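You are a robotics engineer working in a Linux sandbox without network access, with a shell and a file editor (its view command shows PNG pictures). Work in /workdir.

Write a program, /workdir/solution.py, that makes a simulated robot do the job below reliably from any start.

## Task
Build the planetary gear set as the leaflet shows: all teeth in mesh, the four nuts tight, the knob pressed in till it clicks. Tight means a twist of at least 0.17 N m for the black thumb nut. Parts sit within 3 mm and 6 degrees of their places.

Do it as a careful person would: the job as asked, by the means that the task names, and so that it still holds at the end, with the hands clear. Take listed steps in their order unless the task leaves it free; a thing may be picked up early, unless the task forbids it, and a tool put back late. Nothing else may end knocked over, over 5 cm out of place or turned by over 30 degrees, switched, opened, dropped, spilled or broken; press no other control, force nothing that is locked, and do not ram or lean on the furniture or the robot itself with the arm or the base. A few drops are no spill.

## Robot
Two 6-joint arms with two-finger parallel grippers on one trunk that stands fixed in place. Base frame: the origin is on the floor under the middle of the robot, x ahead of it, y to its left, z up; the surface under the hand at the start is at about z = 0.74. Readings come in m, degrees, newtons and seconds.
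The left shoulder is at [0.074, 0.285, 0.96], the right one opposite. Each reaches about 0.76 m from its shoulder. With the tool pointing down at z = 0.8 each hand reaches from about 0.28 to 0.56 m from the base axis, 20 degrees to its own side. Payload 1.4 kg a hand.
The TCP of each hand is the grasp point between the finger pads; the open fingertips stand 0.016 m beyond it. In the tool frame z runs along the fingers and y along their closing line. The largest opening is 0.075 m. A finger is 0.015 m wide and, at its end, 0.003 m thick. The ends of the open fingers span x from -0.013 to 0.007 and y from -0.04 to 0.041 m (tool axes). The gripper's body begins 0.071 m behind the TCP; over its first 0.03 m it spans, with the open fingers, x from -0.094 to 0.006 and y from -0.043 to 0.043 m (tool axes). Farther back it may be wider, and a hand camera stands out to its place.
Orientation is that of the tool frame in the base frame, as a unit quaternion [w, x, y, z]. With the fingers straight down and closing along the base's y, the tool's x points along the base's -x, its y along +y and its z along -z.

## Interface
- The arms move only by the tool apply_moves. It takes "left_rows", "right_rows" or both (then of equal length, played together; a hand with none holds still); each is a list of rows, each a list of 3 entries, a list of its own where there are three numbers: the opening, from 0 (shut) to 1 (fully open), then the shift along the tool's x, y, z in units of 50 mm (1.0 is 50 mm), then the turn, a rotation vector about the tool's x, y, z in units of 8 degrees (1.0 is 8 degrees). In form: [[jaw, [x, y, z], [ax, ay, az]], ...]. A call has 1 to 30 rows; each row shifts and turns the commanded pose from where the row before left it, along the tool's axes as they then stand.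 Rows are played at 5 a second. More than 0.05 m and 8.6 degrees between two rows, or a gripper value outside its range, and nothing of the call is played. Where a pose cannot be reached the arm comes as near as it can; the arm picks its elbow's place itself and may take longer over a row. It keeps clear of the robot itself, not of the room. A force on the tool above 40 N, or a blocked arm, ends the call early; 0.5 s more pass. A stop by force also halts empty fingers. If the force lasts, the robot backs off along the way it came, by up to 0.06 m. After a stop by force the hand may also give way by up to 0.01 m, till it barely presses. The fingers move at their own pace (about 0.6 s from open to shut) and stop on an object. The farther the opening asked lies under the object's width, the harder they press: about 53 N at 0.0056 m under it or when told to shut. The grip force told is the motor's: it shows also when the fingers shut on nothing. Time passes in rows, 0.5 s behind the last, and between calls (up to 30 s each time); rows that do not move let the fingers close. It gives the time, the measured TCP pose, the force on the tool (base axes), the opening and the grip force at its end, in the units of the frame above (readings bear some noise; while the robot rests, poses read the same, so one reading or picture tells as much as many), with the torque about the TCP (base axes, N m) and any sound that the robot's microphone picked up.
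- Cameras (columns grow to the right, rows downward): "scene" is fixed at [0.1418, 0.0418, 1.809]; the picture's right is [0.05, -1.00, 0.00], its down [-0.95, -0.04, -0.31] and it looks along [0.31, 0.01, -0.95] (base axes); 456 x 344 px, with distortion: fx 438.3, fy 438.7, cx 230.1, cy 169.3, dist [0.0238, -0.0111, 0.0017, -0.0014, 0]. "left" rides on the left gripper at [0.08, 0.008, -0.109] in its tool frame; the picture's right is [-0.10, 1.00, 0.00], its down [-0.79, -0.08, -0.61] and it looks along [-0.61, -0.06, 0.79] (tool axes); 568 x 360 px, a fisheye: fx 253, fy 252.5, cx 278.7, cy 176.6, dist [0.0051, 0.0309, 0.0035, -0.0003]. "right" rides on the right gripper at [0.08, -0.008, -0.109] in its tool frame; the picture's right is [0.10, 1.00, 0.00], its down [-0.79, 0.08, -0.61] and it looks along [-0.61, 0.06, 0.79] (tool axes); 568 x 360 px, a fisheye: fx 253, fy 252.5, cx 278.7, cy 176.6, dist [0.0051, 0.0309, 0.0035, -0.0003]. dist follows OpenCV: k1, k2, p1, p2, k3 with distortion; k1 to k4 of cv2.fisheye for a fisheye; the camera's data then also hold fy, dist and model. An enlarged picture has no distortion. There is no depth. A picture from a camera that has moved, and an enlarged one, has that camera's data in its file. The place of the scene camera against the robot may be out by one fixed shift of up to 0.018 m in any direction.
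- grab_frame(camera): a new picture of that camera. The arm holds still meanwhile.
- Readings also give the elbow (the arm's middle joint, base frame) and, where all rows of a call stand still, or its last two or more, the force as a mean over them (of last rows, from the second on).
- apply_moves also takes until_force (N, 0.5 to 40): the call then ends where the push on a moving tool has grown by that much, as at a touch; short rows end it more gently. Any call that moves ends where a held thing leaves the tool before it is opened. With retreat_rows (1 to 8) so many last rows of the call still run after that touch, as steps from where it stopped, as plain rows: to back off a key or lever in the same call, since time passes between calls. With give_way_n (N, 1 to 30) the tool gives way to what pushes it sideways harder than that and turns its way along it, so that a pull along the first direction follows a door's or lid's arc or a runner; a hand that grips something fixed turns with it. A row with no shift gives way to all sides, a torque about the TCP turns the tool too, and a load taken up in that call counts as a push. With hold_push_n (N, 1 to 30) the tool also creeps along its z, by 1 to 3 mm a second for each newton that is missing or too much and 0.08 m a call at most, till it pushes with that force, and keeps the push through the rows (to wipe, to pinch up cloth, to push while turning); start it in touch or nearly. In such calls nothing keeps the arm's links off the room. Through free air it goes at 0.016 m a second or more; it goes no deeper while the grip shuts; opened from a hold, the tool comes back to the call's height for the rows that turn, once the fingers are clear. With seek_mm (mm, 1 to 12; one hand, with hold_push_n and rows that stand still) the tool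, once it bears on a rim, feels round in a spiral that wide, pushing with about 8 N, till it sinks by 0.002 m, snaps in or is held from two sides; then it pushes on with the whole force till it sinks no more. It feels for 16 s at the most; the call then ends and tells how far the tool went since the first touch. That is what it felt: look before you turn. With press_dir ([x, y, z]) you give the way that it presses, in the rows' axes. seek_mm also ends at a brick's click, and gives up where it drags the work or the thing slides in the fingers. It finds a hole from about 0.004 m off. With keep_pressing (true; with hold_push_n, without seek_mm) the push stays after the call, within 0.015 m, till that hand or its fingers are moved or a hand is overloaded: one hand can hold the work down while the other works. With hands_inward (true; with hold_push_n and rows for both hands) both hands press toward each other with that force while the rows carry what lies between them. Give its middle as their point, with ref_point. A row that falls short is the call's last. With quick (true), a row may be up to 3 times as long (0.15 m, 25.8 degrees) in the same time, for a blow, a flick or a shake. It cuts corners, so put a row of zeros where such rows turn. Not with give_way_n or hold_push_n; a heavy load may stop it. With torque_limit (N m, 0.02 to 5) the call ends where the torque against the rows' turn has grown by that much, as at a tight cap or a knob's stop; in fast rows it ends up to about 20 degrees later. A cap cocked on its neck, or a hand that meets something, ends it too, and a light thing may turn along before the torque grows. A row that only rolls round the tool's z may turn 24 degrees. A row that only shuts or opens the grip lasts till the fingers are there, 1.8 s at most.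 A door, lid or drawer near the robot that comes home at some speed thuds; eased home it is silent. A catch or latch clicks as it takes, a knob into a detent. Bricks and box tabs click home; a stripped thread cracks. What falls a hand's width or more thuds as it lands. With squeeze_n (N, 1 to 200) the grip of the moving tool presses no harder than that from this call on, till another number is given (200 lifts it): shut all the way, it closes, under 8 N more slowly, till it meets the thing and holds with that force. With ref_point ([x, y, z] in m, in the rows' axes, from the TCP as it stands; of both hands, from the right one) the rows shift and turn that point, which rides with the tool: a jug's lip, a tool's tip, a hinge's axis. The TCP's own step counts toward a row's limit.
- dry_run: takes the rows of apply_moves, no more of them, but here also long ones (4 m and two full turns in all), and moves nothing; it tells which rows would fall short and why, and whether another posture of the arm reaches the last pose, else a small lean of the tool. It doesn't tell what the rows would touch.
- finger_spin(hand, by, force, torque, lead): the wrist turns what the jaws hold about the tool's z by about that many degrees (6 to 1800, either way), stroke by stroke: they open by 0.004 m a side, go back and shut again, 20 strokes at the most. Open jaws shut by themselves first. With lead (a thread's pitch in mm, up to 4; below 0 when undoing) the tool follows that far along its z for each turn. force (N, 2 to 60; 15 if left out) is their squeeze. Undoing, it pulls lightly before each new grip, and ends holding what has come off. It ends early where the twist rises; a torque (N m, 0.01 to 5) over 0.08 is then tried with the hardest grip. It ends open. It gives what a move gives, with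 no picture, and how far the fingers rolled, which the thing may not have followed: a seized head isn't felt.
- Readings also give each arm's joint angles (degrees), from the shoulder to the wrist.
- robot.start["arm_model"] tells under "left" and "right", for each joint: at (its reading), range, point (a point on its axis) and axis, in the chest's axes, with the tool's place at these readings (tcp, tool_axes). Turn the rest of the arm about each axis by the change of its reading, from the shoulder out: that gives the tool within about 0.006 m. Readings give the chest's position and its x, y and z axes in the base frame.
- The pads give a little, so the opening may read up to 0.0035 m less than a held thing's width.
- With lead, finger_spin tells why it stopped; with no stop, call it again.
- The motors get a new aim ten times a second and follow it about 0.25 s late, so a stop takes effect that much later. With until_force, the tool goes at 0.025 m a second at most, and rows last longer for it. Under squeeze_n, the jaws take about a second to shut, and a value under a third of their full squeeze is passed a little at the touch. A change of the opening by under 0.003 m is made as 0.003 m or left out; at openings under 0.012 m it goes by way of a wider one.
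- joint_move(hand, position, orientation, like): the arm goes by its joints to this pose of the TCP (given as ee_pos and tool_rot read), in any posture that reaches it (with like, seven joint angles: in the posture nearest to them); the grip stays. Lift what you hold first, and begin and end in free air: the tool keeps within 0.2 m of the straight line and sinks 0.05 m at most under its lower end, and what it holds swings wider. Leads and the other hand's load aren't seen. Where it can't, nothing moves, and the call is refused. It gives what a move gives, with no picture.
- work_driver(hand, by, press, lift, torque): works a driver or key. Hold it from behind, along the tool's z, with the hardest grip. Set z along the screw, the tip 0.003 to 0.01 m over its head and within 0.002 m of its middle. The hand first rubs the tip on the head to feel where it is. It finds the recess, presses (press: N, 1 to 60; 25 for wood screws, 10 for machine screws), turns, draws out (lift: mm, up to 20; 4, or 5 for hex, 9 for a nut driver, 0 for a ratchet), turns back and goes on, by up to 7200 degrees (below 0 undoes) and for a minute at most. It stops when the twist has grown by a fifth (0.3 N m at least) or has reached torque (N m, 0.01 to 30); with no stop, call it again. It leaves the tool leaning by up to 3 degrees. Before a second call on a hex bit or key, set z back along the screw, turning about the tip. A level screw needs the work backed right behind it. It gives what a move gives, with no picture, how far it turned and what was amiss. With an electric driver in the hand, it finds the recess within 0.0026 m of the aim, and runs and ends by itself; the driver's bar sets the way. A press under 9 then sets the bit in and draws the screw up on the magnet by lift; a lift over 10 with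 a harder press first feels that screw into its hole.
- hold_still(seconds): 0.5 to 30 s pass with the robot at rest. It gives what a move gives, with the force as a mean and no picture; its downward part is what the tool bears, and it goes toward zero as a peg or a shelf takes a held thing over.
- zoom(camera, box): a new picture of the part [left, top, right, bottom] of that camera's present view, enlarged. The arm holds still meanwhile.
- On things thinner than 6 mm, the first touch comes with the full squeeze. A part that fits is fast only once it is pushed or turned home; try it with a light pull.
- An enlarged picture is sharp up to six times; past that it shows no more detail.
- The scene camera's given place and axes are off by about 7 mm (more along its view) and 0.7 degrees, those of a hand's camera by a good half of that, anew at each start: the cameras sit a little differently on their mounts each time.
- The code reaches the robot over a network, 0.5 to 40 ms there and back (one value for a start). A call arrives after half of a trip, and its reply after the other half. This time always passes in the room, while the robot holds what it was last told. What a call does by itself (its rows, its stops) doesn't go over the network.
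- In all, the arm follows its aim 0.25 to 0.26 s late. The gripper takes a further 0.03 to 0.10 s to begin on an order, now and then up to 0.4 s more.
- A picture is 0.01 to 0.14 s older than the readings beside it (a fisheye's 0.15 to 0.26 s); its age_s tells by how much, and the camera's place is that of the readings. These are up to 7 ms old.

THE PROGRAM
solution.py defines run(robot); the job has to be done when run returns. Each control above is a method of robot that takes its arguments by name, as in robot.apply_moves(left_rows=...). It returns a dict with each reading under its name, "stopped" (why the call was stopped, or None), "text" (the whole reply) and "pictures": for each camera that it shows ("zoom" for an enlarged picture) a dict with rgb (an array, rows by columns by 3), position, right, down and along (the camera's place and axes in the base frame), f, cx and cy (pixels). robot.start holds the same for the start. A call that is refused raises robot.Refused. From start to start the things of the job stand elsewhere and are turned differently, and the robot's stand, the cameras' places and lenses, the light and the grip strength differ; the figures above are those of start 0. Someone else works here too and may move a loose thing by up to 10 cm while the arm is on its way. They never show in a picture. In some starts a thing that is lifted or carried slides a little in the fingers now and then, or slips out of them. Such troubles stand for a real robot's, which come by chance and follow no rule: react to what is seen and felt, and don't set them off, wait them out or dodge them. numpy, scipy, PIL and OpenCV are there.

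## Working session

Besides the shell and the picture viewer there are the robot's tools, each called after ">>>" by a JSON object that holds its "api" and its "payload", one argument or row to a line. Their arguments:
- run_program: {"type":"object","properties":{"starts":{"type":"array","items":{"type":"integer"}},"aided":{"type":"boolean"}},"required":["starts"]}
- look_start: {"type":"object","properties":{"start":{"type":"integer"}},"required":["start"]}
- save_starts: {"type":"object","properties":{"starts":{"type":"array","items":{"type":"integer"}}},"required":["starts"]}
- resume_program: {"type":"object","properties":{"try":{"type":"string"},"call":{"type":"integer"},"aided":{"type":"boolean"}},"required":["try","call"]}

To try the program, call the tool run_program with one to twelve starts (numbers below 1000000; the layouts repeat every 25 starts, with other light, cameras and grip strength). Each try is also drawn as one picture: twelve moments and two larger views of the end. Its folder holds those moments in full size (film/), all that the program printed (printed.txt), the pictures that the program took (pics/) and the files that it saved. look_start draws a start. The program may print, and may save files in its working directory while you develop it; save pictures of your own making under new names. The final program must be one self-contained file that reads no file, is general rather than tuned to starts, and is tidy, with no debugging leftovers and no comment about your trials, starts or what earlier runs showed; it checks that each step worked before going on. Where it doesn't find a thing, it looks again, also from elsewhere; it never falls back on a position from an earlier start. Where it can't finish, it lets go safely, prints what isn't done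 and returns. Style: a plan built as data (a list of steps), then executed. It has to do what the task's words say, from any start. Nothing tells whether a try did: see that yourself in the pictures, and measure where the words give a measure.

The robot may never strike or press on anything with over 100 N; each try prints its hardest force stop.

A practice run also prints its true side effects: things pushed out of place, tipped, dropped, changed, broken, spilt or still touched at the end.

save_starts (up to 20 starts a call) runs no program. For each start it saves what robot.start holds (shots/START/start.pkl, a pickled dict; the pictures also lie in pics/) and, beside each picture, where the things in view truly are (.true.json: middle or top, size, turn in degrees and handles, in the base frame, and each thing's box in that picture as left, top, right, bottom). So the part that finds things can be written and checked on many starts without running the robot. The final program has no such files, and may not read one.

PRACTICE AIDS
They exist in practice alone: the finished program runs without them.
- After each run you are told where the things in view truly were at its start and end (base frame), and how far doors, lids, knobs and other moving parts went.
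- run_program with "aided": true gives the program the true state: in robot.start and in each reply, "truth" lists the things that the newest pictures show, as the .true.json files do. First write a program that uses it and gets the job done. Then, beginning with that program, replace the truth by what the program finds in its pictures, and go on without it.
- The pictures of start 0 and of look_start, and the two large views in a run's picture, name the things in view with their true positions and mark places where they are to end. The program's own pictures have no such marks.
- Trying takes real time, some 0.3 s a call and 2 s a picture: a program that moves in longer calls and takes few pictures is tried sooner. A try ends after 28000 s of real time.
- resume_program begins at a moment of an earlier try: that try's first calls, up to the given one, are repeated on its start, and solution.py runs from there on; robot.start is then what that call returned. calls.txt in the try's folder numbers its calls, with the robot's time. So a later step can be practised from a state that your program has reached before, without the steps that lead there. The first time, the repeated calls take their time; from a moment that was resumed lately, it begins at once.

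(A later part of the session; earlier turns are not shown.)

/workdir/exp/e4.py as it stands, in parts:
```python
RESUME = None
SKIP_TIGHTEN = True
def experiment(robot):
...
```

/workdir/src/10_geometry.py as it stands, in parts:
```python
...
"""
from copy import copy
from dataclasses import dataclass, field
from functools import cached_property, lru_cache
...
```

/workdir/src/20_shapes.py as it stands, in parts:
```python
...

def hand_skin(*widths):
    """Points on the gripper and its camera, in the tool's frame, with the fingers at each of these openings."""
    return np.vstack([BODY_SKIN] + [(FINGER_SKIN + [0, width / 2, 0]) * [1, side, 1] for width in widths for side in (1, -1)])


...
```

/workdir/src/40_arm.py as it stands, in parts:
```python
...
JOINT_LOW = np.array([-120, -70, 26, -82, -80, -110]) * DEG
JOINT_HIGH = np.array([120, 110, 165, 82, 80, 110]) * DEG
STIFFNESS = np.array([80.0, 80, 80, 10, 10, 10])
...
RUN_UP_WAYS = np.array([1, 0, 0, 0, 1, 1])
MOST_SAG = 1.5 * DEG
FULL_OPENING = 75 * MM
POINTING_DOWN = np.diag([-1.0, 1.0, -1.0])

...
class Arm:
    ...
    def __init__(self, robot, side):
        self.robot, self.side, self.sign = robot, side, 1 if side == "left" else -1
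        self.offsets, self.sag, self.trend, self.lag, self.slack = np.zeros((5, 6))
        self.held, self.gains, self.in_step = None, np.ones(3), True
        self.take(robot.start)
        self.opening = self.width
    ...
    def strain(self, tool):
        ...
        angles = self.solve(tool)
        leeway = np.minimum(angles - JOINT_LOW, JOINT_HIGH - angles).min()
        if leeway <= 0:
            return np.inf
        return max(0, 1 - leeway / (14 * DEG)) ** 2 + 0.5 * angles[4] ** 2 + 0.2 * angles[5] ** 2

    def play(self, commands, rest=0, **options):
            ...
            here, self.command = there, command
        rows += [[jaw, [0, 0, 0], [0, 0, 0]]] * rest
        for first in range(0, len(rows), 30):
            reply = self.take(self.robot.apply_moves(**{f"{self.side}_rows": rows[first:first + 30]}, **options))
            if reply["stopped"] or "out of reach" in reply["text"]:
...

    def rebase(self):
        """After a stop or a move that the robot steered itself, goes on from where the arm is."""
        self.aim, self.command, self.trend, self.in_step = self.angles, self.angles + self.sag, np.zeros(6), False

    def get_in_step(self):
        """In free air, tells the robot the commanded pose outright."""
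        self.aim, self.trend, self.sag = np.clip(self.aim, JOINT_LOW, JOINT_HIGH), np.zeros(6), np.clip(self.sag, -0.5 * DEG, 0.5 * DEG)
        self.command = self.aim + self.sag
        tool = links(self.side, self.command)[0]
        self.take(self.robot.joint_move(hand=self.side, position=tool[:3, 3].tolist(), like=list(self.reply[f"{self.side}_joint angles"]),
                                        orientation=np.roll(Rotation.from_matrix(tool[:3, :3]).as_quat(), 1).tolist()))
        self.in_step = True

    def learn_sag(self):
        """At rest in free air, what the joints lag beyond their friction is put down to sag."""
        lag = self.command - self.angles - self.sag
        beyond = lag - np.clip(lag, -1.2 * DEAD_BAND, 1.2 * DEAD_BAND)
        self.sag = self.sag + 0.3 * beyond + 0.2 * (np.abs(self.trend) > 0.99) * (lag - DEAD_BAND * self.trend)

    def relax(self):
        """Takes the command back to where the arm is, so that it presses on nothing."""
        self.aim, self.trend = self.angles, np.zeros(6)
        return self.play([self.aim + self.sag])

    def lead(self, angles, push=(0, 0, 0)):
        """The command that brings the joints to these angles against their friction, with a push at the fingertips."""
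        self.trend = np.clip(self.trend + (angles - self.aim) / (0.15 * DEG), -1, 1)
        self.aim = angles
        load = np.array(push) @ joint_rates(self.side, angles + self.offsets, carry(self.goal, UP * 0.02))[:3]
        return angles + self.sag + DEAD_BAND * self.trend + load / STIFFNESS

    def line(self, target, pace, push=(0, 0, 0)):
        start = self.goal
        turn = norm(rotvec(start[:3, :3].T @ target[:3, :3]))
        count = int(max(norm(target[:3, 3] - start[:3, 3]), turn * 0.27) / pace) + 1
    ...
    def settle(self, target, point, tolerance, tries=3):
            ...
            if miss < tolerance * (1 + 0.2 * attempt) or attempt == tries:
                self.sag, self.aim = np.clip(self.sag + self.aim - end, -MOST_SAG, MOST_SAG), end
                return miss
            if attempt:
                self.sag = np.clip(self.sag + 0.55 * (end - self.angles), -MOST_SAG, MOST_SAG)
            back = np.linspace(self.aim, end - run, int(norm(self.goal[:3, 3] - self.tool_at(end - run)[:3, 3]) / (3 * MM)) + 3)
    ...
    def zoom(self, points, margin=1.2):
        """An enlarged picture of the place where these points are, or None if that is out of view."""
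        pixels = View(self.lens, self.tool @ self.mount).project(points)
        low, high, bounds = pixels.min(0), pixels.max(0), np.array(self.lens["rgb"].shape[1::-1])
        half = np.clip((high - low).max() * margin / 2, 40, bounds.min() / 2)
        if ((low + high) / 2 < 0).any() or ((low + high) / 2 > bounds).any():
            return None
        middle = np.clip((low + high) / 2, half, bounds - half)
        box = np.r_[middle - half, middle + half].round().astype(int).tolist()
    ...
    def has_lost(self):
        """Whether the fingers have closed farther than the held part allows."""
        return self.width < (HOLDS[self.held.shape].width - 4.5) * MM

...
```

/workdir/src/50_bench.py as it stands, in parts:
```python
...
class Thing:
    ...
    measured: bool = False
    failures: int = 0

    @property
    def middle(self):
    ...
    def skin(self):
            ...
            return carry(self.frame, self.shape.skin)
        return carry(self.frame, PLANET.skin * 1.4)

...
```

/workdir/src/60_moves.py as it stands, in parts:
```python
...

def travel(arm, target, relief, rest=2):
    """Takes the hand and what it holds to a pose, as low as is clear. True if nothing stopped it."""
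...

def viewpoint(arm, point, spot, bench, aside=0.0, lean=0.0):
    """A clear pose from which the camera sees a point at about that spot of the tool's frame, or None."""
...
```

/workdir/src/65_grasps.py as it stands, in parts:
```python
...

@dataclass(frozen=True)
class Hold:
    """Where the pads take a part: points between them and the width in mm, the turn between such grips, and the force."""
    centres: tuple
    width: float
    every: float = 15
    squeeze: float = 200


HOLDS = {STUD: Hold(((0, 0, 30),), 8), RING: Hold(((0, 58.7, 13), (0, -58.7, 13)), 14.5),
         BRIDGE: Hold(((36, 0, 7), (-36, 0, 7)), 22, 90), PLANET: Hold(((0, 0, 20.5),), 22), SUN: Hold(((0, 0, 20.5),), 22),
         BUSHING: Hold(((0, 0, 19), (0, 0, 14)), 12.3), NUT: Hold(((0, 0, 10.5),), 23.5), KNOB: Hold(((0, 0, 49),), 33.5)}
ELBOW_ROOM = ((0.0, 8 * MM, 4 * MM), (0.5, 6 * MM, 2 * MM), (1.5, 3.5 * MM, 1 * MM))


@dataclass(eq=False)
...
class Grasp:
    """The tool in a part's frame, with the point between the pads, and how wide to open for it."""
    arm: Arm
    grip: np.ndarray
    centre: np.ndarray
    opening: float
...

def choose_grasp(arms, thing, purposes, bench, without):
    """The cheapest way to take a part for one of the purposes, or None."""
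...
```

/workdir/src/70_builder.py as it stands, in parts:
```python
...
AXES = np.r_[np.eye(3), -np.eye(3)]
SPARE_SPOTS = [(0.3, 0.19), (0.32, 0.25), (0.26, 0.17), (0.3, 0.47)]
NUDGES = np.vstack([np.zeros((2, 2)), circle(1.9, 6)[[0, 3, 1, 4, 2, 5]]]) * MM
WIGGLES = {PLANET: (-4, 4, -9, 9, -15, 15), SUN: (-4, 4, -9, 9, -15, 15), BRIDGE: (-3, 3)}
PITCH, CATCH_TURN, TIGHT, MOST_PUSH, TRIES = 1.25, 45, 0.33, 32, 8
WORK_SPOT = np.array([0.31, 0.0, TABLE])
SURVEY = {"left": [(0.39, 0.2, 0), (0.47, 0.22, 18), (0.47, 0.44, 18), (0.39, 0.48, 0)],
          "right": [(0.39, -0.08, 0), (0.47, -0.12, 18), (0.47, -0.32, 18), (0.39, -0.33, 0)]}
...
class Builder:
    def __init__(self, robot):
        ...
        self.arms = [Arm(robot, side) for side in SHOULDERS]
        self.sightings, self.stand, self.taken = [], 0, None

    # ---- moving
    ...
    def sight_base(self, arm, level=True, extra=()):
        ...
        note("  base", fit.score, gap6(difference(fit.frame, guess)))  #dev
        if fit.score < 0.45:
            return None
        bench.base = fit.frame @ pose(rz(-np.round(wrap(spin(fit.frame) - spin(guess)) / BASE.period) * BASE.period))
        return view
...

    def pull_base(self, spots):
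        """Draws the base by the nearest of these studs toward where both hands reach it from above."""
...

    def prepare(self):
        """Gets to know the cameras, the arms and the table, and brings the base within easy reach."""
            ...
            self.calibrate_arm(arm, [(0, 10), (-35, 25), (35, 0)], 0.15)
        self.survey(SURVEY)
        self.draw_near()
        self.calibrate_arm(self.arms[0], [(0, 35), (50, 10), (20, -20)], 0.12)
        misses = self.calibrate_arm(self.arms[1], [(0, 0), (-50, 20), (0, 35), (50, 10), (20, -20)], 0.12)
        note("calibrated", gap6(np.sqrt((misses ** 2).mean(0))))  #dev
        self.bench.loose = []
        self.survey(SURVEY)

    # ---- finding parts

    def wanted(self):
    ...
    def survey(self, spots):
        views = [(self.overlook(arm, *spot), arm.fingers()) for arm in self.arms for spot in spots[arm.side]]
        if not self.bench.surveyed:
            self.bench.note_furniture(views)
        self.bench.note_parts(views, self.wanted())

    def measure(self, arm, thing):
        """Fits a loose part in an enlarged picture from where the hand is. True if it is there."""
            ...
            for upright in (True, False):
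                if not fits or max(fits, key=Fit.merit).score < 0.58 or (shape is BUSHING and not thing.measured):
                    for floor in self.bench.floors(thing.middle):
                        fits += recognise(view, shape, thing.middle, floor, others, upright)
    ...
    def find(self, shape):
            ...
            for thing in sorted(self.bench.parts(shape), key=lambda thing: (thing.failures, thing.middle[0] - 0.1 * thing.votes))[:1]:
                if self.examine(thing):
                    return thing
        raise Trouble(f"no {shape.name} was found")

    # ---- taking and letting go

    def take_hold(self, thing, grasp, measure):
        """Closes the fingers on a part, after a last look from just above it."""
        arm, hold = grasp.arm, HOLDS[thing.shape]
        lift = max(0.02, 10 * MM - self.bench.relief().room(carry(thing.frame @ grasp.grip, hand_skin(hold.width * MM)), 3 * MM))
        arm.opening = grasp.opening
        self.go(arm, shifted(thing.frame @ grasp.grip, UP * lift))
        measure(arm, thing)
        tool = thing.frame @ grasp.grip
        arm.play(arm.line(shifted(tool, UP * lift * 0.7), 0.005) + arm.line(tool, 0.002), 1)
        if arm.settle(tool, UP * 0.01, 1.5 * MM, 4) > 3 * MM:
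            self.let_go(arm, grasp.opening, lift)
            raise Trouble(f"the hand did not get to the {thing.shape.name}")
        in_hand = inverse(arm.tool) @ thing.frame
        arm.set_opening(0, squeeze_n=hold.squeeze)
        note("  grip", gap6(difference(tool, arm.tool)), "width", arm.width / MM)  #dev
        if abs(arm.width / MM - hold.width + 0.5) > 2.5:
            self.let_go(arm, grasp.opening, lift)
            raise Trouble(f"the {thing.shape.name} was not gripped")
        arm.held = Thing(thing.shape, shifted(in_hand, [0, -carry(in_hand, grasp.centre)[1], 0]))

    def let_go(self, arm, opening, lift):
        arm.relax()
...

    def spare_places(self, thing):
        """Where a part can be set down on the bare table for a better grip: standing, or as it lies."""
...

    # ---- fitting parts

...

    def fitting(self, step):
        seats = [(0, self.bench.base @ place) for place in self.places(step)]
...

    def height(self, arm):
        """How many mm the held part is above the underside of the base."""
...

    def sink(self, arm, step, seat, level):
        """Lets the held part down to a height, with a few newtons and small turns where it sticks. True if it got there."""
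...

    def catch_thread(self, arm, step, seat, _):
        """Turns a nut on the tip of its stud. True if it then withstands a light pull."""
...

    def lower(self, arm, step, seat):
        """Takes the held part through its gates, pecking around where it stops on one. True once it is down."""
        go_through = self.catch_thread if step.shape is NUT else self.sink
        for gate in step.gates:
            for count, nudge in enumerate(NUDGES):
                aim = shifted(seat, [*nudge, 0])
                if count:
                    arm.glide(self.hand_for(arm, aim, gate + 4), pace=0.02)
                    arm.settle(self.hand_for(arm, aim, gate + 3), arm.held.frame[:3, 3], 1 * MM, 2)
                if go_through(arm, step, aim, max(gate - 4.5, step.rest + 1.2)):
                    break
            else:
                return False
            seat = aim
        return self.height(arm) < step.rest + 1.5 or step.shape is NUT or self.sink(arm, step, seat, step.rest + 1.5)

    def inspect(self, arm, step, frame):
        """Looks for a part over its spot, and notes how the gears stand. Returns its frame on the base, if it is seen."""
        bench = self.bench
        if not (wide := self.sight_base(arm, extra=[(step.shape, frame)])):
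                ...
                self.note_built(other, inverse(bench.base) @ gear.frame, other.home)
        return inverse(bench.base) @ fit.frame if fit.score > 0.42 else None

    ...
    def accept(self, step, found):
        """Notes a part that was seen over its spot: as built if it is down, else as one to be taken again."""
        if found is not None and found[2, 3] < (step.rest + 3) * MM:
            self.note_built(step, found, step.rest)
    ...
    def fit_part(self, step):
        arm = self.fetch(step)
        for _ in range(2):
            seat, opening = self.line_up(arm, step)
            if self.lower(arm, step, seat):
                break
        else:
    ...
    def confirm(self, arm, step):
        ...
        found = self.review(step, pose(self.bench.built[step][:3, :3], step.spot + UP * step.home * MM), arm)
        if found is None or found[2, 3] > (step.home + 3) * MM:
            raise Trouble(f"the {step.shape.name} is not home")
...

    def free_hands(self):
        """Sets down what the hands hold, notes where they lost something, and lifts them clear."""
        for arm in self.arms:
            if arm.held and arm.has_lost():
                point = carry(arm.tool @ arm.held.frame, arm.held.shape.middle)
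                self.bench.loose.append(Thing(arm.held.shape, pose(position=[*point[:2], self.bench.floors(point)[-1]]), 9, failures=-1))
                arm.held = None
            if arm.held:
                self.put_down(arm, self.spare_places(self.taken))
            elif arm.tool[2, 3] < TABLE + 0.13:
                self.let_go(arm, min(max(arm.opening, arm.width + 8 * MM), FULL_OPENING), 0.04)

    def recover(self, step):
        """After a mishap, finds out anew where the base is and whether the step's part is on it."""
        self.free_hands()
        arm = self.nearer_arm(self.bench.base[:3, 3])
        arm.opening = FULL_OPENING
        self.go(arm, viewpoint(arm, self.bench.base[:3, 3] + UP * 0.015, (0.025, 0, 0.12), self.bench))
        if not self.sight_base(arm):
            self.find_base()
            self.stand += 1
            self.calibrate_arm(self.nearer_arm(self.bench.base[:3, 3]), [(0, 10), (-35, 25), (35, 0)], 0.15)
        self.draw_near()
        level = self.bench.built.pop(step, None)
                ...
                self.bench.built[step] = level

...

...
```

```bash
cd /workdir && cp -r src /workdir/tmp/src_ctx5 && python - <<'EOF'
import re
def sub(path, old, new, count=1):
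    s = open(path).read()
    assert s.count(old) >= 1, (path, old)
    assert count != 1 or s.count(old) == 1, (path, old, s.count(old))
    open(path, "w").write(s.replace(old, new))

A = "src/40_arm.py"
sub(A, "[120, 110, 165, 82, 80, 110]", "[120, 110, 150, 82, 80, 110]")
sub(A, "MOST_SAG = 1.5 * DEG\n", "MOST_SAG = 1.5 * DEG\nTRUNK_FRONT = 0.15\n")
sub(A, """        self.offsets, self.sag, self.trend, self.lag, self.slack = np.zeros((5, 6))
        self.held, self.gains, self.in_step = None, np.ones(3), True
""", """        self.offsets, self.sag, self.trim, self.trend, self.lag, self.slack = np.zeros((6, 6))
        self.held, self.gains, self.in_step, self.rows = None, np.ones(3), True, 0
""")
sub(A, """        leeway = np.minimum(angles - JOINT_LOW, JOINT_HIGH - angles).min()
        if leeway <= 0:
            return np.inf
        return max(0, 1 - leeway / (14 * DEG)) ** 2 + 0.5""", """        leeway = min(np.minimum(angles - JOINT_LOW, JOINT_HIGH - angles).min() / (14 * DEG),
                     (carry(tool, BODY_CORNERS)[:, 0].min() - TRUNK_FRONT) / 0.03)
        if leeway <= 0:
            return np.inf
        return max(0, 1 - leeway) ** 2 + 0.5""")
sub(A, """        rows += [[jaw, [0, 0, 0], [0, 0, 0]]] * rest
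""", """        rows += [[jaw, [0, 0, 0], [0, 0, 0]]] * rest
        self.rows += len(rows)
""")
s = open(A).read()
a, b = s.index("    def rebase(self):"), s.index("    def line(self, target")
s = s[:a] + '''    def rebase(self):
        """After a stop, goes on from where the arm is."""
        self.aim, self.command, self.in_step = self.angles, self.angles + self.sag, False
        self.trend, self.trim = np.zeros((2, 6))

    def get_in_step(self):
        """In free air, tells the robot the commanded pose outright, since the rows add up with small errors."""
        self.aim = np.clip(self.aim, JOINT_LOW, JOINT_HIGH)
        command = self.aim + self.sag + DEAD_BAND * self.trend
        tool = links(self.side, command)[0]
        with suppress(self.robot.Refused):
            self.take(self.robot.joint_move(hand=self.side, position=tool[:3, 3].tolist(), like=list(self.reply[f"{self.side}_joint angles"]),
                                            orientation=np.roll(Rotation.from_matrix(tool[:3, :3]).as_quat(), 1).tolist()))
            self.command, self.trim, self.in_step, self.rows = command, np.zeros(6), True, 0

    def learn_sag(self):
        """At rest in free air, what the joints lag beyond their friction is put down to sag."""
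        lag = self.command - self.angles - self.sag - self.trim
        beyond = lag - np.clip(lag, -1.2 * DEAD_BAND, 1.2 * DEAD_BAND)
        self.sag = np.clip(self.sag + 0.3 * beyond + 0.2 * (np.abs(self.trend) > 0.99) * (lag - DEAD_BAND * self.trend), -MOST_SAG, MOST_SAG)

    def relax(self):
        """Takes the command back to where the arm is, so that it presses on nothing."""
        self.aim, self.trend = self.angles, np.zeros(6)
        return self.play([self.lead(self.aim)])

    def lead(self, angles, push=(0, 0, 0)):
        """The command that brings the joints to these angles against their friction, with a push at the fingertips."""
        self.trend = np.clip(self.trend + (angles - self.aim) / (0.15 * DEG), -1, 1)
        self.aim = angles
        load = np.array(push) @ joint_rates(self.side, angles + self.offsets, carry(self.goal, UP * 0.02))[:3]
        return angles + self.sag + self.trim + DEAD_BAND * self.trend + load / STIFFNESS

''' + s[b:]
open(A, "w").write(s)
sub(A, "self.sag, self.aim = np.clip(self.sag + self.aim - end, -MOST_SAG, MOST_SAG), end", "self.trim, self.aim = np.clip(self.trim + self.aim - end, -MOST_SAG, MOST_SAG), end")
sub(A, "self.sag = np.clip(self.sag + 0.55 * (end - self.angles), -MOST_SAG, MOST_SAG)", "self.trim = np.clip(self.trim + 0.55 * (end - self.angles), -MOST_SAG, MOST_SAG)")
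sub(A, """        pixels = View(self.lens, self.tool @ self.mount).project(points)
        low, high, bounds = pixels.min(0), pixels.max(0), np.array(self.lens["rgb"].shape[1::-1])
        half = np.clip((high - low).max() * margin / 2, 40, bounds.min() / 2)
        if ((low + high) / 2 < 0).any() or ((low + high) / 2 > bounds).any():
            return None
""", """        view, bounds = View(self.lens, self.tool @ self.mount), np.array(self.lens["rgb"].shape[1::-1])
        pixels = view.project(points)
        if not view.covers(pixels).any():
            return None
        low, high = np.clip([pixels.min(0), pixels.max(0)], 0, bounds)
        half = np.clip((high - low).max() * margin / 2, 40, bounds.min() / 2)
""")
sub(A, "HOLDS[self.held.shape].width - 4.5", "self.held.hold.width - 4.5")
sub("src/10_geometry.py", "from copy import copy\n", "from contextlib import suppress\nfrom copy import copy\n")
sub("src/20_shapes.py", "\n\n\ndef hand_skin", "\nBODY_CORNERS = np.array([*product((-94, 6), (-50, 50), (-130, -71)), *product((94,), (-20, 20), (-130, -100))]) * MM\n\n\ndef hand_skin")

B = "src/50_bench.py"
sub(B, "    failures: int = 0\n", "    failures: int = 0\n    hold: object = None\n")
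sub(B, "return carry(self.frame, PLANET.skin * 1.4)", "return carry(self.frame, KNOB.skin * [1.6, 1.6, 1.2])")

M = "src/60_moves.py"
s = open(M).read()
a, b = s.index("def travel("), s.index("def viewpoint")
s = s[:a] + '''CRUISE = TABLE + 0.05


def travel(arm, target, relief, rest=2):
    """Takes the hand and what it holds to a pose, as low as is clear. True if nothing stopped it."""
    cloud = hand_skin(arm.width, arm.opening)[::3]
    if arm.held:
        cloud = np.vstack([cloud, carry(arm.held.frame, arm.held.shape.points)])

    def raised(frame, lift):
        return arm.tool_at(arm.solve(shifted(frame, UP * lift)))

    def lift_for(frame, least=TABLE):
        lift = max(least - carry(frame, cloud)[:, 2].min(), 0)
        while lift < 0.15 and (room := relief.room(carry(raised(frame, lift), cloud), 14 * MM)) < 14 * MM:
            lift += min(16 * MM - room, 0.03)
        return lift

    if not arm.in_step or arm.rows > 40:
        if not arm.in_step or relief.room(carry(arm.goal, cloud), 5 * MM) < 8 * MM:
            arm.glide(raised(arm.goal, lift_for(arm.goal) + 5 * MM), pace=0.012)
        arm.get_in_step()
    start, first, last = arm.goal, arm.aim, arm.solve(target)
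    target = arm.tool_at(last)
    count = int(max(norm(target[:3, 3] - start[:3, 3]) / 0.025, np.abs(last - first).max() / (7 * DEG))) + 1
    frames = [pose(arm.tool_at(first + (last - first) * share)[:3, :3], blend(start, target, share)[:3, 3])
              for share in np.linspace(0, 1, count + 1)]
    least = CRUISE if norm((target - start)[:2, 3]) > 0.06 else TABLE
    lifts = maximum_filter1d([lift_for(frame, least) for frame in frames], 5, mode="nearest")
    way = [raised(frame, lift) for frame, lift in zip(frames, lifts)]
    commands = arm.line(way[0], 0.02) + arm.line(way[0], 0.02) if lifts[0] > 0 else []
    commands += [command for frame in way[1:] for command in arm.line(frame, 0.04)]
    if lifts[-1] > 0:
        commands += arm.line(way[-1], 0.02) + arm.line(target, 0.015)
    if rest:
        commands[-1:] = np.linspace(([arm.command] + commands)[-2], commands[-1], 6)[[3, 4, 5]]
    if not arm.play(commands, rest):
        return False
    if rest:
        arm.learn_sag()
    return True


''' + s[b:]
open(M, "w").write(s)

G = "src/65_grasps.py"
s = open(G).read()
a, b = s.index("@dataclass(frozen=True)\nclass Hold"), s.index("ELBOW_ROOM =")
s = s[:a] + '''@dataclass(frozen=True)
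class Hold:
    """Where the pads take a part: points between them and the width in mm, and in degrees the turn between such grips
    and the tool's attitudes in the part, as (lean, roll)."""
    centres: tuple
    width: float
    every: float = 15
    attitudes: tuple = tuple((lean, 0) for lean in np.arange(-90, 91, 7.5))


HOLDS = {STUD: Hold(((0, 0, 30),), 8), RING: Hold(((0, 58.7, 13), (0, -58.7, 13)), 14.5),
         BRIDGE: Hold(((36, 0, 7), (-36, 0, 7)), 22, 90), PLANET: Hold(((0, 0, 20.5),), 22), SUN: Hold(((0, 0, 20.5),), 22),
         BUSHING: Hold(((0, 0, 19), (0, 0, 14)), 12.3), NUT: Hold(((0, 0, 10.5),), 23.5), KNOB: Hold(((0, 0, 49),), 33.5)}
BY_ITS_ENDS = Hold(((0, 0, 13),), 26, 10, ((0, 90), (0, -90)))
''' + s[b:]
s = s.replace('''    arm: Arm
    grip: np.ndarray''', '''    arm: Arm
    hold: Hold
    grip: np.ndarray''')
a = s.index("def choose_grasp")
s = s[:a] + '''def choose_grasp(arms, thing, hold, purposes, bench, without):
    """The cheapest way to take a part for one of the purposes, or None. The more often that has failed, the more it varies."""
    crowded, cleared = bench.relief(), bench.relief(without)
    width, floor, options = hold.width * MM, thing.bottom, []
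    level = heading(thing.frame[2, :2]) if hold.every < 90 and tilt(thing.frame) > 2 * DEG else 0.0
    whims = np.random.default_rng(abs(thing.failures)).uniform(0, np.clip(thing.failures, 0, 3), 360)
    for arm, centre, turn, (lean, roll) in product(arms, hold.centres, np.arange(0, 360, hold.every), hold.attitudes):
        grip = pose(rz(level + turn * DEG)) @ pose(rx(roll * DEG) @ ry(-lean * DEG) @ POINTING_DOWN, np.array(centre) * MM)
        if (cost := pose_cost(arm, thing.frame @ grip, 0.035)) < np.inf:
            options.append((cost + whims[turn] + abs(lean) / 25 + 3 * abs((thing.frame @ grip)[2, 1]), arm, centre, lean, grip))
    placings, best, least = {}, None, np.inf
    for first_cost, arm, centre, lean, centred in sorted(options, key=lambda option: option[0]):
        for depth in (6.5, 5, 3.5, 2):
            grip = centred @ pose(position=[1 * MM, 0, (depth - 16) * MM])
            tool, cost = thing.frame @ grip, first_cost + 0.25 * (6.5 - depth)
            if cost + min(purpose.cost for purpose in purposes if abs(lean) <= purpose.most_lean) >= least:
                break
            tightness, opening = free_opening(crowded, tool, width, floor)
            cost += tightness + 1.5 * (not bench.furniture.shows(carry(shifted(tool, UP * 0.03), arm.mount[:3, 3]), thing.middle))
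            if cost >= least or cleared.room(carry(tool, hand_skin(width, (width + opening) / 2)), 1 * MM) < 0.5 * MM:
                continue
            for purpose in purposes:
                if cost + purpose.cost < least and abs(lean) <= purpose.most_lean:
                    key = purpose, arm, centre, lean, depth, purpose.any_turn and hold is not BY_ITS_ENDS or grip.tobytes()
                    if key not in placings:
                        placings[key] = purpose.cost + best_placing(arm, grip, width, purpose, cleared)[0]
                    if cost + placings[key] < least:
                        best, least = Grasp(arm, hold, grip, centred[:3, 3], opening, purpose), cost + placings[key]
    return best


def righting_cost(arms, shape, frame):
    """How awkward it is to take a lying part from the side of its top, so that it can be stood up."""
    middle, way = carry(frame, shape.middle), heading(-frame[:3, 2])
    return min(5, *(pose_cost(arm, aimed(middle, way + turn, lean), 0.03) for arm in arms for turn, lean in ((0, 45 * DEG), (np.pi, -45 * DEG))))
'''
s = s.replace("min(purpose.cost for purpose in purposes if abs(lean) <= purpose.most_lean)", "min((purpose.cost for purpose in purposes if abs(lean) <= purpose.most_lean), default=np.inf)")
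open(G, "w").write(s)
EOF
```

```text
(no output)
```

```bash
cd /workdir && python - <<'EOF'
P = "src/70_builder.py"
s = open(P).read()
def sub(old, new):
    global s
    assert s.count(old) == 1, (old, s.count(old))
    s = s.replace(old, new)
def between(a, b, new):
    global s
    i = s.index(a); j = s.index(b, i) if b else len(s)
    s = s[:i] + new + s[j:]

sub("SPARE_SPOTS = [(0.3, 0.19), (0.32, 0.25), (0.26, 0.17), (0.3, 0.47)]", "SPARE_SPOTS = [(0.3, 0.18), (0.33, 0.23), (0.26, 0.2), (0.33, 0.3), (0.32, 0.38)]")
sub("PITCH, CATCH_TURN,", "MOST_LEAN = {NUT: 7.5, BUSHING: 22.5, KNOB: 90}\nPITCH, CATCH_TURN,")
sub("WORK_SPOT = np.array([0.31, 0.0, TABLE])\n", "WORK_X = 0.3\n")
sub("        self.sightings, self.stand, self.taken = [], 0, None\n",
    "        self.sightings, self.stand, self.work_y = [], 0, 0.0\n        self.taken, self.in_doubt, self.setbacks = None, False, 0\n")
sub("        if fit.score < 0.45:\n            return None\n",
    "        if fit.score < (0.33 if level and norm(difference(fit.frame, guess)[:3]) < 4 * MM else 0.45):\n            return None\n")

between("    def pull_base(", "    def prepare(", '''    def pull_base(self, spots, way):
        """Draws the base by the leading one of these studs, as much of the way as the arm can follow."""
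        def measure(arm, thing):
            self.need_base(arm)
            thing.frame = bench.base @ pose(position=spot)

        bench = self.bench
        spot = max(spots, key=lambda stud: way @ bench.base[:3, :3] @ stud)
        stud = Thing(STUD, bench.base @ pose(position=spot), failures=self.setbacks)
        ends = [(8 * (1 - share), shifted(bench.base, way * share + 0.032 * unit(way))) for share in (1, 0.9, 0.8, 0.65, 0.5)]
        grasp = choose_grasp(self.arms, stud, HOLDS[STUD], [Purpose("pull", 0, ends, 0.05, 45, False)], bench, BASE)
        if grasp is None:
            raise Trouble("the base is out of reach")
        arm, end = grasp.arm, best_placing(grasp.arm, grasp.grip, 0, grasp.purpose, bench.relief(BASE))[1]
        self.take_hold(stud, grasp, measure)
        start, way, arm.held = arm.tool, (end - stud.frame)[:3, 3] * [1, 1, 0], None
        arm.glide(shifted(start, way), pace=0.012, push=4.5 * unit(way), rest=1)
        bench.base = shifted(bench.base, (arm.tool - start)[:3, 3] * [1, 1, 0])
        self.stand += 1
        self.let_go(arm, grasp.opening, 0.05)

    def draw_near(self):
        """As long as the base has a bare stud, draws it out from between the mats and then to where both hands reach it."""
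        spots = [step.spot for step in PLAN if step.shape is BUSHING and step not in self.bench.built]
        for _ in range(4):
            x, y = self.bench.base[:2, 3] - [WORK_X, self.work_y]
            if not spots or abs(x) < 0.025 and abs(y) < 0.035:
                break
            self.pull_base(spots, np.array([-x, -y if x < 0.025 else np.clip(-y, -0.015, 0.015), 0]))
            self.calibrate_arm(self.nearer_arm(self.bench.base[:3, 3] + [0, 0.05, 0]), [(0, 0), (-50, 20)], 0.12)
            note("pulled", self.bench.base[:3, 3] / MM, spin(self.bench.base) / DEG)  #dev

''')
sub("""        self.survey(SURVEY)
        self.draw_near()
""", """        if not self.bench.surveyed:
            self.work_y = float(self.bench.base[1, 3] - np.clip(self.bench.base[1, 3], -0.12, 0.12))
        self.survey(SURVEY)
        self.draw_near()
""")
sub("""        self.bench.loose = []
        self.survey(SURVEY)
""", """        self.bench.loose = []
        self.survey(SURVEY)
        for knob in self.bench.parts(KNOB):
            self.examine(knob)
""")
sub("""                if not fits or max(fits, key=Fit.merit).score < 0.58 or (shape is BUSHING and not thing.measured):
""", """                if not fits or max(fits, key=Fit.merit).score < 0.58 or (shape is BUSHING and len(fits) > thing.measured):
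""")
sub("""                if self.examine(thing):
                    return thing
        raise Trouble""", """                if self.examine(thing):
                    return thing
        self.in_doubt = True
        raise Trouble""")

between("    def take_hold(", "    def let_go(", '''    def take_hold(self, thing, grasp, measure):
        """Closes the fingers on a part, after a last look from just above it."""
        arm, hold = grasp.arm, grasp.hold
        lift = max(0.02, 10 * MM - self.bench.relief().room(carry(thing.frame @ grasp.grip, hand_skin(hold.width * MM)), 3 * MM))
        arm.opening = grasp.opening
        self.go(arm, shifted(thing.frame @ grasp.grip, UP * lift))
        measure(arm, thing)
        tool, leeway = thing.frame @ grasp.grip, 1.6 if hold is BY_ITS_ENDS else 1
        arm.play(arm.line(shifted(tool, UP * lift * 0.7), 0.005) + arm.line(tool, 0.002), 1)
        if arm.settle(tool, UP * 0.01, 1.5 * MM * leeway) > 3 * MM * leeway:
            self.let_go(arm, grasp.opening, lift)
            raise Trouble(f"the hand did not get to the {thing.shape.name}")
        in_hand = inverse(arm.tool) @ thing.frame
        arm.set_opening(0)
        note("  grip", gap6(difference(tool, arm.tool)), "width", arm.width / MM)  #dev
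        if abs(arm.width / MM - hold.width + 0.5) > 2.5:
            self.let_go(arm, grasp.opening, lift)
            raise Trouble(f"the {thing.shape.name} was not gripped")
        arm.held = Thing(thing.shape, shifted(in_hand, [0, -carry(in_hand, grasp.centre)[1], 0]), hold=hold)

''')

between("    def spare_places(", "    # ---- fitting parts", '''    def spare_points(self, thing):
        """Bare spots of the table for a part, each with a cost that varies after setbacks."""
        relief, radius, dice = self.bench.relief(thing), thing.shape.size / 2, np.random.default_rng(self.setbacks)
        points = [np.array([x - max(radius - 0.025, 0), y * side, TABLE]) for (x, y), side in product(SPARE_SPOTS, (1, -1))]
        return [(2 * norm(point - thing.middle) + dice.uniform(0, min(self.setbacks, 3)), point)
                for point in points if relief.room(point[None], round(radius + 0.025, 2)) > -MM]

    def spare_places(self, thing):
        """How a part can be set down on the bare table for a better grip: standing, or as it lies."""
        shape, standing, lying = thing.shape, [], []
        for (cost, point), turn in product(self.spare_points(thing), np.arange(0, 360, 20) * DEG):
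            standing.append((cost, pose(rz(turn), point + UP * 2.5 * MM)))
            frame = resting(shape, shifted(turned(thing.frame, rz(turn), thing.middle), point - thing.middle), TABLE + 2.5 * MM)
            lying.append((cost + (2 * righting_cost(self.arms, shape, frame) if tilt(frame) > 45 * DEG else 0), frame))
        return [Purpose("lay", 10, lying, any_turn=False)] + [Purpose("stand", 4, standing)] * (shape is not KNOB)

    def last_resort(self, arm):
        """Setting the held part down from straight above, however it sits in the fingers."""
        height = max(carry(arm.held.frame, arm.held.shape.points)[:, 2].max(), 16 * MM) + 3 * MM
        return Purpose("leave", 30, [(cost, aimed(point + UP * height, turn * DEG) @ arm.held.frame)
                                     for (cost, point), turn in product(self.spare_points(self.taken), range(-90, 91, 30))])

    def put_down(self, arm, purposes):
        """Sets the held part on the table."""
        for lift in (0.03, 0.012):
            self.check_grip(arm)
            options = [(purpose.cost, *best_placing(arm, inverse(arm.held.frame), arm.width, purpose, self.bench.relief()))
                       for purpose in [*purposes, self.last_resort(arm)]]
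            *_, target, opening = min(options, key=lambda option: option[0] + option[1])
            self.go(arm, None if target is None else shifted(target, UP * lift) @ inverse(arm.held.frame))
            self.sight_held(arm)
        arm.glide(shifted(target, -UP * 4.5 * MM) @ inverse(arm.held.frame), pace=0.002, rest=1)
        frame = resting(arm.held.shape, arm.tool @ arm.held.frame, TABLE)
        note("  put", arm.held.shape.name, frame[:3, 3] / MM, "tilt", tilt(frame) / DEG, "lean", 180 - tilt(arm.tool) / DEG, arm.force)  #dev
        self.bench.loose.append(Thing(arm.held.shape, frame, 9, True, self.taken.failures - 1))
        self.let_go(arm, opening, 0.03)

    def pick_up(self, thing, step=None):
        """Takes a part, for a step if it can be held that way, else to set it down again. Returns the grasp, or None."""
        holds = [HOLDS[thing.shape]]
        if thing.shape is BUSHING:
            ways = thing.frame, thing.frame @ pose(rx(np.pi), 2 * BUSHING.middle)
            thing.frame = min(ways, key=lambda frame: (tilt(frame) > 120 * DEG, righting_cost(self.arms, BUSHING, frame)))
            if tilt(thing.frame) > 60 * DEG:
                beside_a_mat = thing.middle[0] > 0.36 and thing.failures % 2 == 0
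                holds.insert(0 if beside_a_mat else 1, BY_ITS_ENDS)
        threaded = step and self.is_threaded(step, thing.frame)
        purposes = [self.fitting(step, thing.frame)] if step else []
        purposes += [] if threaded else self.spare_places(thing)
        grasp = next(filter(None, (choose_grasp(self.arms, thing, hold, purposes, self.bench, thing) for hold in holds)), None)
        thing.failures += 1
        if grasp:
            arm, self.taken = grasp.arm, thing
            note(" grasp", thing.shape.name, arm.side, grasp.purpose.name, "lean", 180 - tilt(thing.frame @ grasp.grip) / DEG, "in part", 180 - tilt(grasp.grip) / DEG, "open", grasp.opening / MM)  #dev
            self.take_hold(thing, grasp, self.still_there)
            self.bench.loose.remove(thing)
            if not threaded:
                arm.glide(shifted(arm.goal, UP * 0.025), pace=0.008)
            self.check_grip(arm)
        return grasp

    def make_room(self, thing):
        """Sets aside a neighbour of a part that cannot be got at."""
        near = [other for other in self.bench.loose if other is not thing and norm(other.middle - thing.middle) < 0.11]
        for other in sorted(near, key=lambda other: norm(other.middle - thing.middle + [0.03, 0, 0])):
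            if other in self.bench.loose and self.examine(other) and (grasp := self.pick_up(other)):
                return self.put_down(grasp.arm, [grasp.purpose])
        raise Trouble(f"the {thing.shape.name} cannot be got at")

    def fetch(self, step):
        """Takes a part for this step, setting it down for a new grip where need be. Returns the arm that has it."""
        for _ in range(7):
            thing = self.find(step.shape)
            grasp = self.pick_up(thing, step)
            if grasp and grasp.purpose.name == "fit":
                return grasp.arm
            if grasp:
                self.put_down(grasp.arm, [grasp.purpose])
            elif all(other.failures >= thing.failures for other in self.bench.parts(step.shape)):
                self.make_room(thing)
        raise Trouble(f"there is no good grip on the {step.shape.name}")

''')

between("    def fitting(", "    def height(", '''    def is_threaded(self, step, frame):
        """Whether a part is well past its first gate."""
        local = inverse(self.bench.base) @ frame
        return norm((local[:3, 3] - step.spot)[:2]) < 5 * MM and local[2, 3] < (step.gates[0] - 4) * MM and tilt(local) < 12 * DEG

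    def fitting(self, step, frame):
        """The seats for a part that is now in this pose; once it is threaded on, only the nearest."""
        seats = [(0, self.bench.base @ place) for place in self.places(step)]
        if self.is_threaded(step, frame):
            seat = min((seat for _, seat in seats), key=lambda seat: norm(difference(seat, frame)[3:]))
            return Purpose("fit", 0, [(0, shifted(seat, (frame - seat)[:3, 3] * [1, 1, 0]))], 0.02, 15, False)
        return Purpose("fit", 0, seats, (step.gates[0] - step.rest + 8) * MM, MOST_LEAN.get(step.shape, 15), step.shape is not BRIDGE)

    def line_up(self, arm, step):
        """Brings the held part just above its first gate, by sight. Returns its pose at rest, and the opening to let go with."""
        purpose = self.fitting(step, arm.tool @ arm.held.frame)
        if self.is_threaded(step, arm.tool @ arm.held.frame):
            return purpose.targets[0][1], arm.width + 11 * MM
        _, seat, opening = best_placing(arm, shifted(inverse(arm.held.frame), UP * 2 * MM), arm.held.hold.width * MM, purpose, self.bench.relief())
        if seat is None:
            raise Trouble(f"the {step.shape.name} sits badly in the fingers")
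        place, above = inverse(self.bench.base) @ seat, pose(position=UP * (purpose.lift - 4 * MM))
        self.go(arm, shifted(seat @ above, UP * 4 * MM) @ inverse(arm.held.frame))
        if not self.sight_held(arm):
            raise Trouble(f"the {step.shape.name} is not seen in the fingers")
        if 180 - tilt(arm.held.frame) / DEG > purpose.most_lean + 12:
            raise Trouble(f"the {step.shape.name} has turned in the fingers")
        for attempt in range(5):
            self.check_grip(arm)
            if not self.sight_base(arm) and step.shape is not KNOB:
                raise Trouble("the base is not where it was")
            seat = self.bench.base @ place
            if step.shape not in (PLANET, SUN, BRIDGE):
                seat = seat @ pose(rz(spin(inverse(seat) @ arm.tool @ arm.held.frame)))
            miss = difference(seat @ above, arm.tool @ arm.held.frame)
            note(" miss", gap6(miss), true_miss(arm, step))  #dev
            if norm(miss[:2]) < (1.3 + 0.3 * attempt) * MM and norm(miss[3:]) < (1.2 + 0.3 * attempt) * DEG:
                return seat, opening
            arm.settle(seat @ above @ inverse(arm.held.frame), arm.held.frame[:3, 3], 1 * MM)
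        raise Trouble(f"the {step.shape.name} could not be lined up")

''')

between("    def sink(", "    def catch_thread(", '''    def sink(self, arm, seat, level, wiggles):
        """Lets the held part down to a height, with a few newtons and small turns where it sticks. True if it got there."""
        turns, stuck = [0, *wiggles], False
        while turns and (before := self.height(arm)) > level:
            stride, push = (3, 3) if stuck else (20, 0)
            arm.glide(self.hand_for(arm, seat, max(level - 3.5, before - stride), turns[0]), pace=0.004 if turns[0] else 0.0013, push=-UP * push, rest=1)
            self.check_grip(arm)
            note("  sink", level, "turn", turns[0], "at", self.height(arm), gap6(difference(arm.tool @ arm.held.frame, seat))[[0, 1, 3, 4, 5]], arm.force)  #dev
            if self.height(arm) > before - (2 if stuck else 15):
                turns, stuck = turns[stuck:], True
        return self.height(arm) <= level

''')
sub("def catch_thread(self, arm, step, seat, _):", "def catch_thread(self, arm, step, seat):")

between("    def lower(", "    def inspect(", '''    def lower(self, arm, step, seat):
        """Takes the held part through its gates, pecking around where it stops on one. True once it is through."""
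        wiggles = WIGGLES.get(step.shape, ())
        for gate in step.gates:
            for count, nudge in enumerate(NUDGES):
                aim = shifted(seat, [*nudge, 0])
                if count:
                    arm.glide(self.hand_for(arm, aim, gate + 4), pace=0.02)
                    arm.settle(self.hand_for(arm, aim, gate + 3), arm.held.frame[:3, 3], 1 * MM, 2)
                if self.catch_thread(arm, step, aim) if step.shape is NUT else self.sink(arm, aim, max(gate - 4.5, step.rest + 1.5), wiggles):
                    break
            else:
                return False
            seat = aim
        if step.shape is not NUT:
            self.sink(arm, seat, step.rest + 1.5, wiggles[:2])
        return True

''')
sub("if fit.score > 0.42 else None", "if fit.score > 0.33 else None")
sub("found[2, 3] < (step.rest + 3) * MM", "found[2, 3] < (step.rest + 4) * MM")
sub("found[2, 3] > (step.home + 3) * MM", "found[2, 3] > (step.home + 3.5) * MM")
sub("""        arm = self.fetch(step)
        for _ in range(2):
            seat, opening = self.line_up(arm, step)
            if self.lower(arm, step, seat):
""", """        arm, self.in_doubt = self.fetch(step), True
        for _ in range(2):
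            seat, opening = self.line_up(arm, step)
            if self.lower(arm, step, seat) or self.is_threaded(step, arm.tool @ arm.held.frame):
""")

between("    def free_hands(", None, '''    def free_hands(self):
        """Sets down what the hands hold, notes where they lost something, and lifts them clear."""
        for arm in self.arms:
            if arm.held and arm.has_lost():
                point = carry(arm.tool @ arm.held.frame, arm.held.shape.middle)
                self.bench.loose.append(Thing(arm.held.shape, pose(position=[*point[:2], self.bench.floors(point)[-1]]), 9, failures=-1))
                arm.held, self.in_doubt = None, True
            if arm.held:
                self.put_down(arm, self.spare_places(self.taken))
            elif arm.tool[2, 3] < TABLE + 0.13:
                self.let_go(arm, min(max(arm.opening, arm.width + 8 * MM), FULL_OPENING), 0.04)

    def audit(self, step):
        """Looks anew whether a step's part is on the base. True if it is seen there, down or not."""
        if any(thing.measured and self.bench.floors(thing.middle)[0] > TABLE + 0.01 for thing in self.bench.parts(step.shape)):
            return True
        known = self.bench.built.pop(step, None)
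        found = self.review(step, self.places(step)[0] if known is None else known)
        if self.accept(step, found) and known is not None:
            self.bench.built[step] = known
        return found is not None

    def recover(self, step):
        """After a mishap, finds out anew where the base is and what is on it."""
        self.free_hands()
        if not self.in_doubt:
            return
        arm = self.nearer_arm(self.bench.base[:3, 3])
        arm.opening = FULL_OPENING
        self.go(arm, viewpoint(arm, self.bench.base[:3, 3] + UP * 0.015, (0.025, 0, 0.12), self.bench))
        if not self.sight_base(arm):
            self.find_base()
            self.stand += 1
            self.calibrate_arm(self.nearer_arm(self.bench.base[:3, 3]), [(0, 10), (-35, 25), (35, 0)], 0.15)
        self.draw_near()
        if not self.audit(step) and step.shape is PLANET:
            self.audit(next(other for other in PLAN if other.shape is BUSHING and other.spot is step.spot))
        self.in_doubt = False

    def is_done(self, step):
        return step in self.bench.built and step in self.finished

    def do(self, step):
        """Carries out a step, and before it any earlier one that has come undone."""
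        for due in PLAN[:PLAN.index(step) + 1]:
            if due not in self.bench.built:
                note("STEP", PLAN.index(due), due.shape.name)  #dev
                self.fit_part(due)
                if due.finish: checkpoint(self)  #dev
        if step.finish:
            self.in_doubt = True
            getattr(self, step.finish)(step)
        self.in_doubt = False

    def persist(self, action, remedy, *arguments):
        """Tries an action again and again, with the remedy in between. True once it has worked."""
        for self.setbacks in range(TRIES):
            try:
                if self.setbacks:
                    remedy(*arguments)
                action(*arguments)
                return True
            except (Trouble, self.robot.Refused) as trouble:
                print(f"Trying again, as {trouble}.")
                note("TROUBLE", trouble, true_state())  #dev
        return False

    def withdraw(self):
        self.free_hands()
        for arm in self.arms:
            self.park(arm)

    def build(self, plan):
        """Works through the plan, and returns the steps that are not done."""
        left = list(plan)
        if self.bench.built or self.persist(self.prepare, self.free_hands):
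            checkpoint(self)  #dev
            while left and self.persist(self.do, self.recover, left[0]):
                left.pop(0)
                checkpoint(self)  #dev
        self.persist(self.withdraw, self.free_hands)
        return left
''')
between("    def is_done(", "    def do(", "")
sub("        for self.setbacks in range(TRIES):\n            try:\n                if self.setbacks:\n", "        for attempt in range(TRIES):\n            self.setbacks = attempt\n            try:\n                if attempt:\n")
open(P, "w").write(s)
EOF
sed -i 's/TRIES = 1.25, 45, 0.33, 32, 8/TRIES = 1.25, 45, 0.33, 32, 10/' src/70_builder.py
grep -n "squeeze\|WORK_SPOT\|HOLDS\[" src/*.py | cut -c1-140; python dev/build.py dev exp/e4.py && python -c "
import ast,sys; ast.parse(open('solution.py').read()); exec(open('solution.py').read()); print('ok')"
```

```text
src/70_builder.py:160:        grasp = choose_grasp(self.arms, stud, HOLDS[STUD], [Purpose("pull", 0, ends, 0.05, 45, False)], bench, BASE)
src/70_builder.py:365:        holds = [HOLDS[thing.shape]]
src/70_builder.py:597:        bench, opening = self.bench, (HOLDS[NUT].width + 11) * MM
src/70_builder.py:608:            if abs(arm.width / MM - HOLDS[NUT].width) > 4:
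ok
```

```bash
cd /workdir && sed -i 's/best_placing(grasp.arm, grasp.grip, 0, grasp.purpose/best_placing(grasp.arm, grasp.grip, grasp.hold.width * MM, grasp.purpose/' src/70_builder.py && sed -i 's/^SKIP_TIGHTEN = True/SKIP_TIGHTEN = False/' exp/e4.py && python dev/build.py dev exp/e4.py
cat > /workdir/tmp/t1.py <<'EOF'
import sys,time,gzip,pickle
src=open('/workdir/solution.py').read(); g={'__name__':'sol'}; exec(src,g); globals().update(g)
class R:
    log=[0]; Refused=Exception
g['_REC'][0]=R()
g['note']=lambda *a: None
b=restore('029_start16',188)
for a in b.arms: a.trim=np.zeros(6); a.rows=0
b.setbacks=0
th=b.bench.parts(BUSHING)[0]
F=pickle.load(open('/workdir/runs/029_start16/fits.pkl','rb'))
th.frame=[f for f in F if f[0]==191][0][4][0][1]; th.measured=True
for without in (None,'planet'):
    if without: b.bench.loose=[t for t in b.bench.loose if t is th or norm(t.middle-th.middle)>0.08]
    for hold in (BY_ITS_ENDS,HOLDS[BUSHING]):
        t=time.time(); P=[b.fitting(PLAN[4],th.frame)]+b.spare_places(th); t1=time.time()
        gr=choose_grasp(b.arms,th,hold,P,b.bench,th)
        print(without,hold.width,gr and (gr.arm.side,gr.purpose.name,180-tilt(th.frame@gr.grip)/DEG,gr.opening),round(t1-t,1),round(time.time()-t1,1))
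for th in b.bench.parts(PLANET)+b.bench.parts(BRIDGE):
    t=time.time(); st=[s for s in PLAN if s.shape is th.shape][0]; P=[b.fitting(st,th.frame)]+b.spare_places(th)
    gr=choose_grasp(b.arms,th,HOLDS[th.shape],P,b.bench,th); print(th.shape.name,th.middle.round(3),gr and (gr.arm.side,gr.purpose.name,180-tilt(gr.grip)/DEG),round(time.time()-t,1))
EOF
cd tmp && OMP_NUM_THREADS=1 python t1.py
```

```text
None 26 None 0.2 0.0
None 12.3 None 0.1 0.3
planet 26 None 0.1 0.0
planet 12.3 None 0.1 0.2
planet [ 0.554 -0.115  0.757] ('right', 'fit', 15.0) 0.1
planet [ 0.552 -0.014  0.757] ('right', 'fit', 15.0) 0.2
planet [0.46  0.032 0.757] ('left', 'fit', 0.0) 0.2
bridge [0.521 0.36  0.75 ] ('left', 'fit', 0.0) 0.1
```

```bash
cd /workdir && python - <<'EOF'
G="src/65_grasps.py"; s=open(G).read()
s=s.replace("""    width, floor, options = hold.width * MM, thing.bottom, []
""","""    width, floor, options = hold.width * MM, max(thing.bottom, TABLE), []
    frame = resting(thing.shape, thing.frame, floor)
""")
a=s.index("    level = heading(thing.frame"); b=s.index("def righting_cost")
s=s[:a]+s[a:b].replace("thing.frame","frame")+s[b:]
open(G,"w").write(s)
EOF
python dev/build.py dev exp/e4.py && cd tmp && OMP_NUM_THREADS=1 python t1.py | head -4
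```

```text
None 26 None 0.2 0.0
None 12.3 None 0.1 0.4
planet 26 None 0.1 0.0
planet 12.3 None 0.1 0.2
```

```bash
cd /workdir/tmp && cat >> t1.py <<'EOF'
print('-----')
th=b.bench.parts(BUSHING)[0]; fr=resting(BUSHING,th.frame,TABLE); print(fr.round(3), [ (t.shape.name,t.middle.round(3)) for t in b.bench.loose if norm(t.middle-th.middle)<0.15])
print('furniture',b.bench.furniture.room(th.middle[None],0.02),b.bench.furniture.room(th.middle[None],0.06))
for flip in (0,1):
  f2=fr@pose(rx(np.pi),2*BUSHING.middle) if flip else fr
  for hold in (BY_ITS_ENDS,HOLDS[BUSHING]):
    n=0;best=[]
    for turn,(lean,roll) in product(np.arange(0,360,hold.every),hold.attitudes):
        grip=pose(rz(heading(f2[2,:2])+turn*DEG))@pose(rx(roll*DEG)@ry(-lean*DEG)@POINTING_DOWN,np.array(hold.centres[0])*MM); T=f2@grip
        c=pose_cost(b.arms[1],T,0.035)
        if c<np.inf:
            n+=1; T2=T@pose(position=[MM,0,-14*MM]); cl=carry(T2,hand_skin(hold.width*MM+7*MM))
            best.append((round(cl[:,2].min()/MM-740,1),round(180-tilt(T)/DEG),round(T[2,1],2),round(b.bench.relief().room(cl,MM)/MM,1)))
    print(flip,hold.width,n,sorted(best)[::-1][:5])
EOF
OMP_NUM_THREADS=1 python t1.py | sed -n '/-----/,$p'
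```

```text
-----
[[ 0.06  -0.145 -0.988  0.643]
 [-0.241  0.958 -0.156 -0.239]
 [ 0.969  0.248  0.023  0.746]
 [ 0.     0.     0.     1.   ]] [('planet', array([ 0.554, -0.115,  0.757])), ('nut', array([ 0.54 , -0.187,  0.752])), ('bushing', array([ 0.63 , -0.241,  0.744]))]
furniture 0.003918200019525142 -0.08208176564819947
0 26 0 []
0 12.3 35 [(np.float64(2.7), 21, np.float64(-0.0), np.float64(-3.1)), (np.float64(2.3), 29, np.float64(-0.0), np.float64(-8.6)), (np.float64(2.0), 36, np.float64(-0.0), np.float64(-15.3)), (np.float64(1.6), 44, np.float64(-0.0), np.float64(-23.2)), (np.float64(1.1), 51, np.float64(-0.0), np.float64(-32.0))]
1 26 0 []
1 12.3 0 []
```

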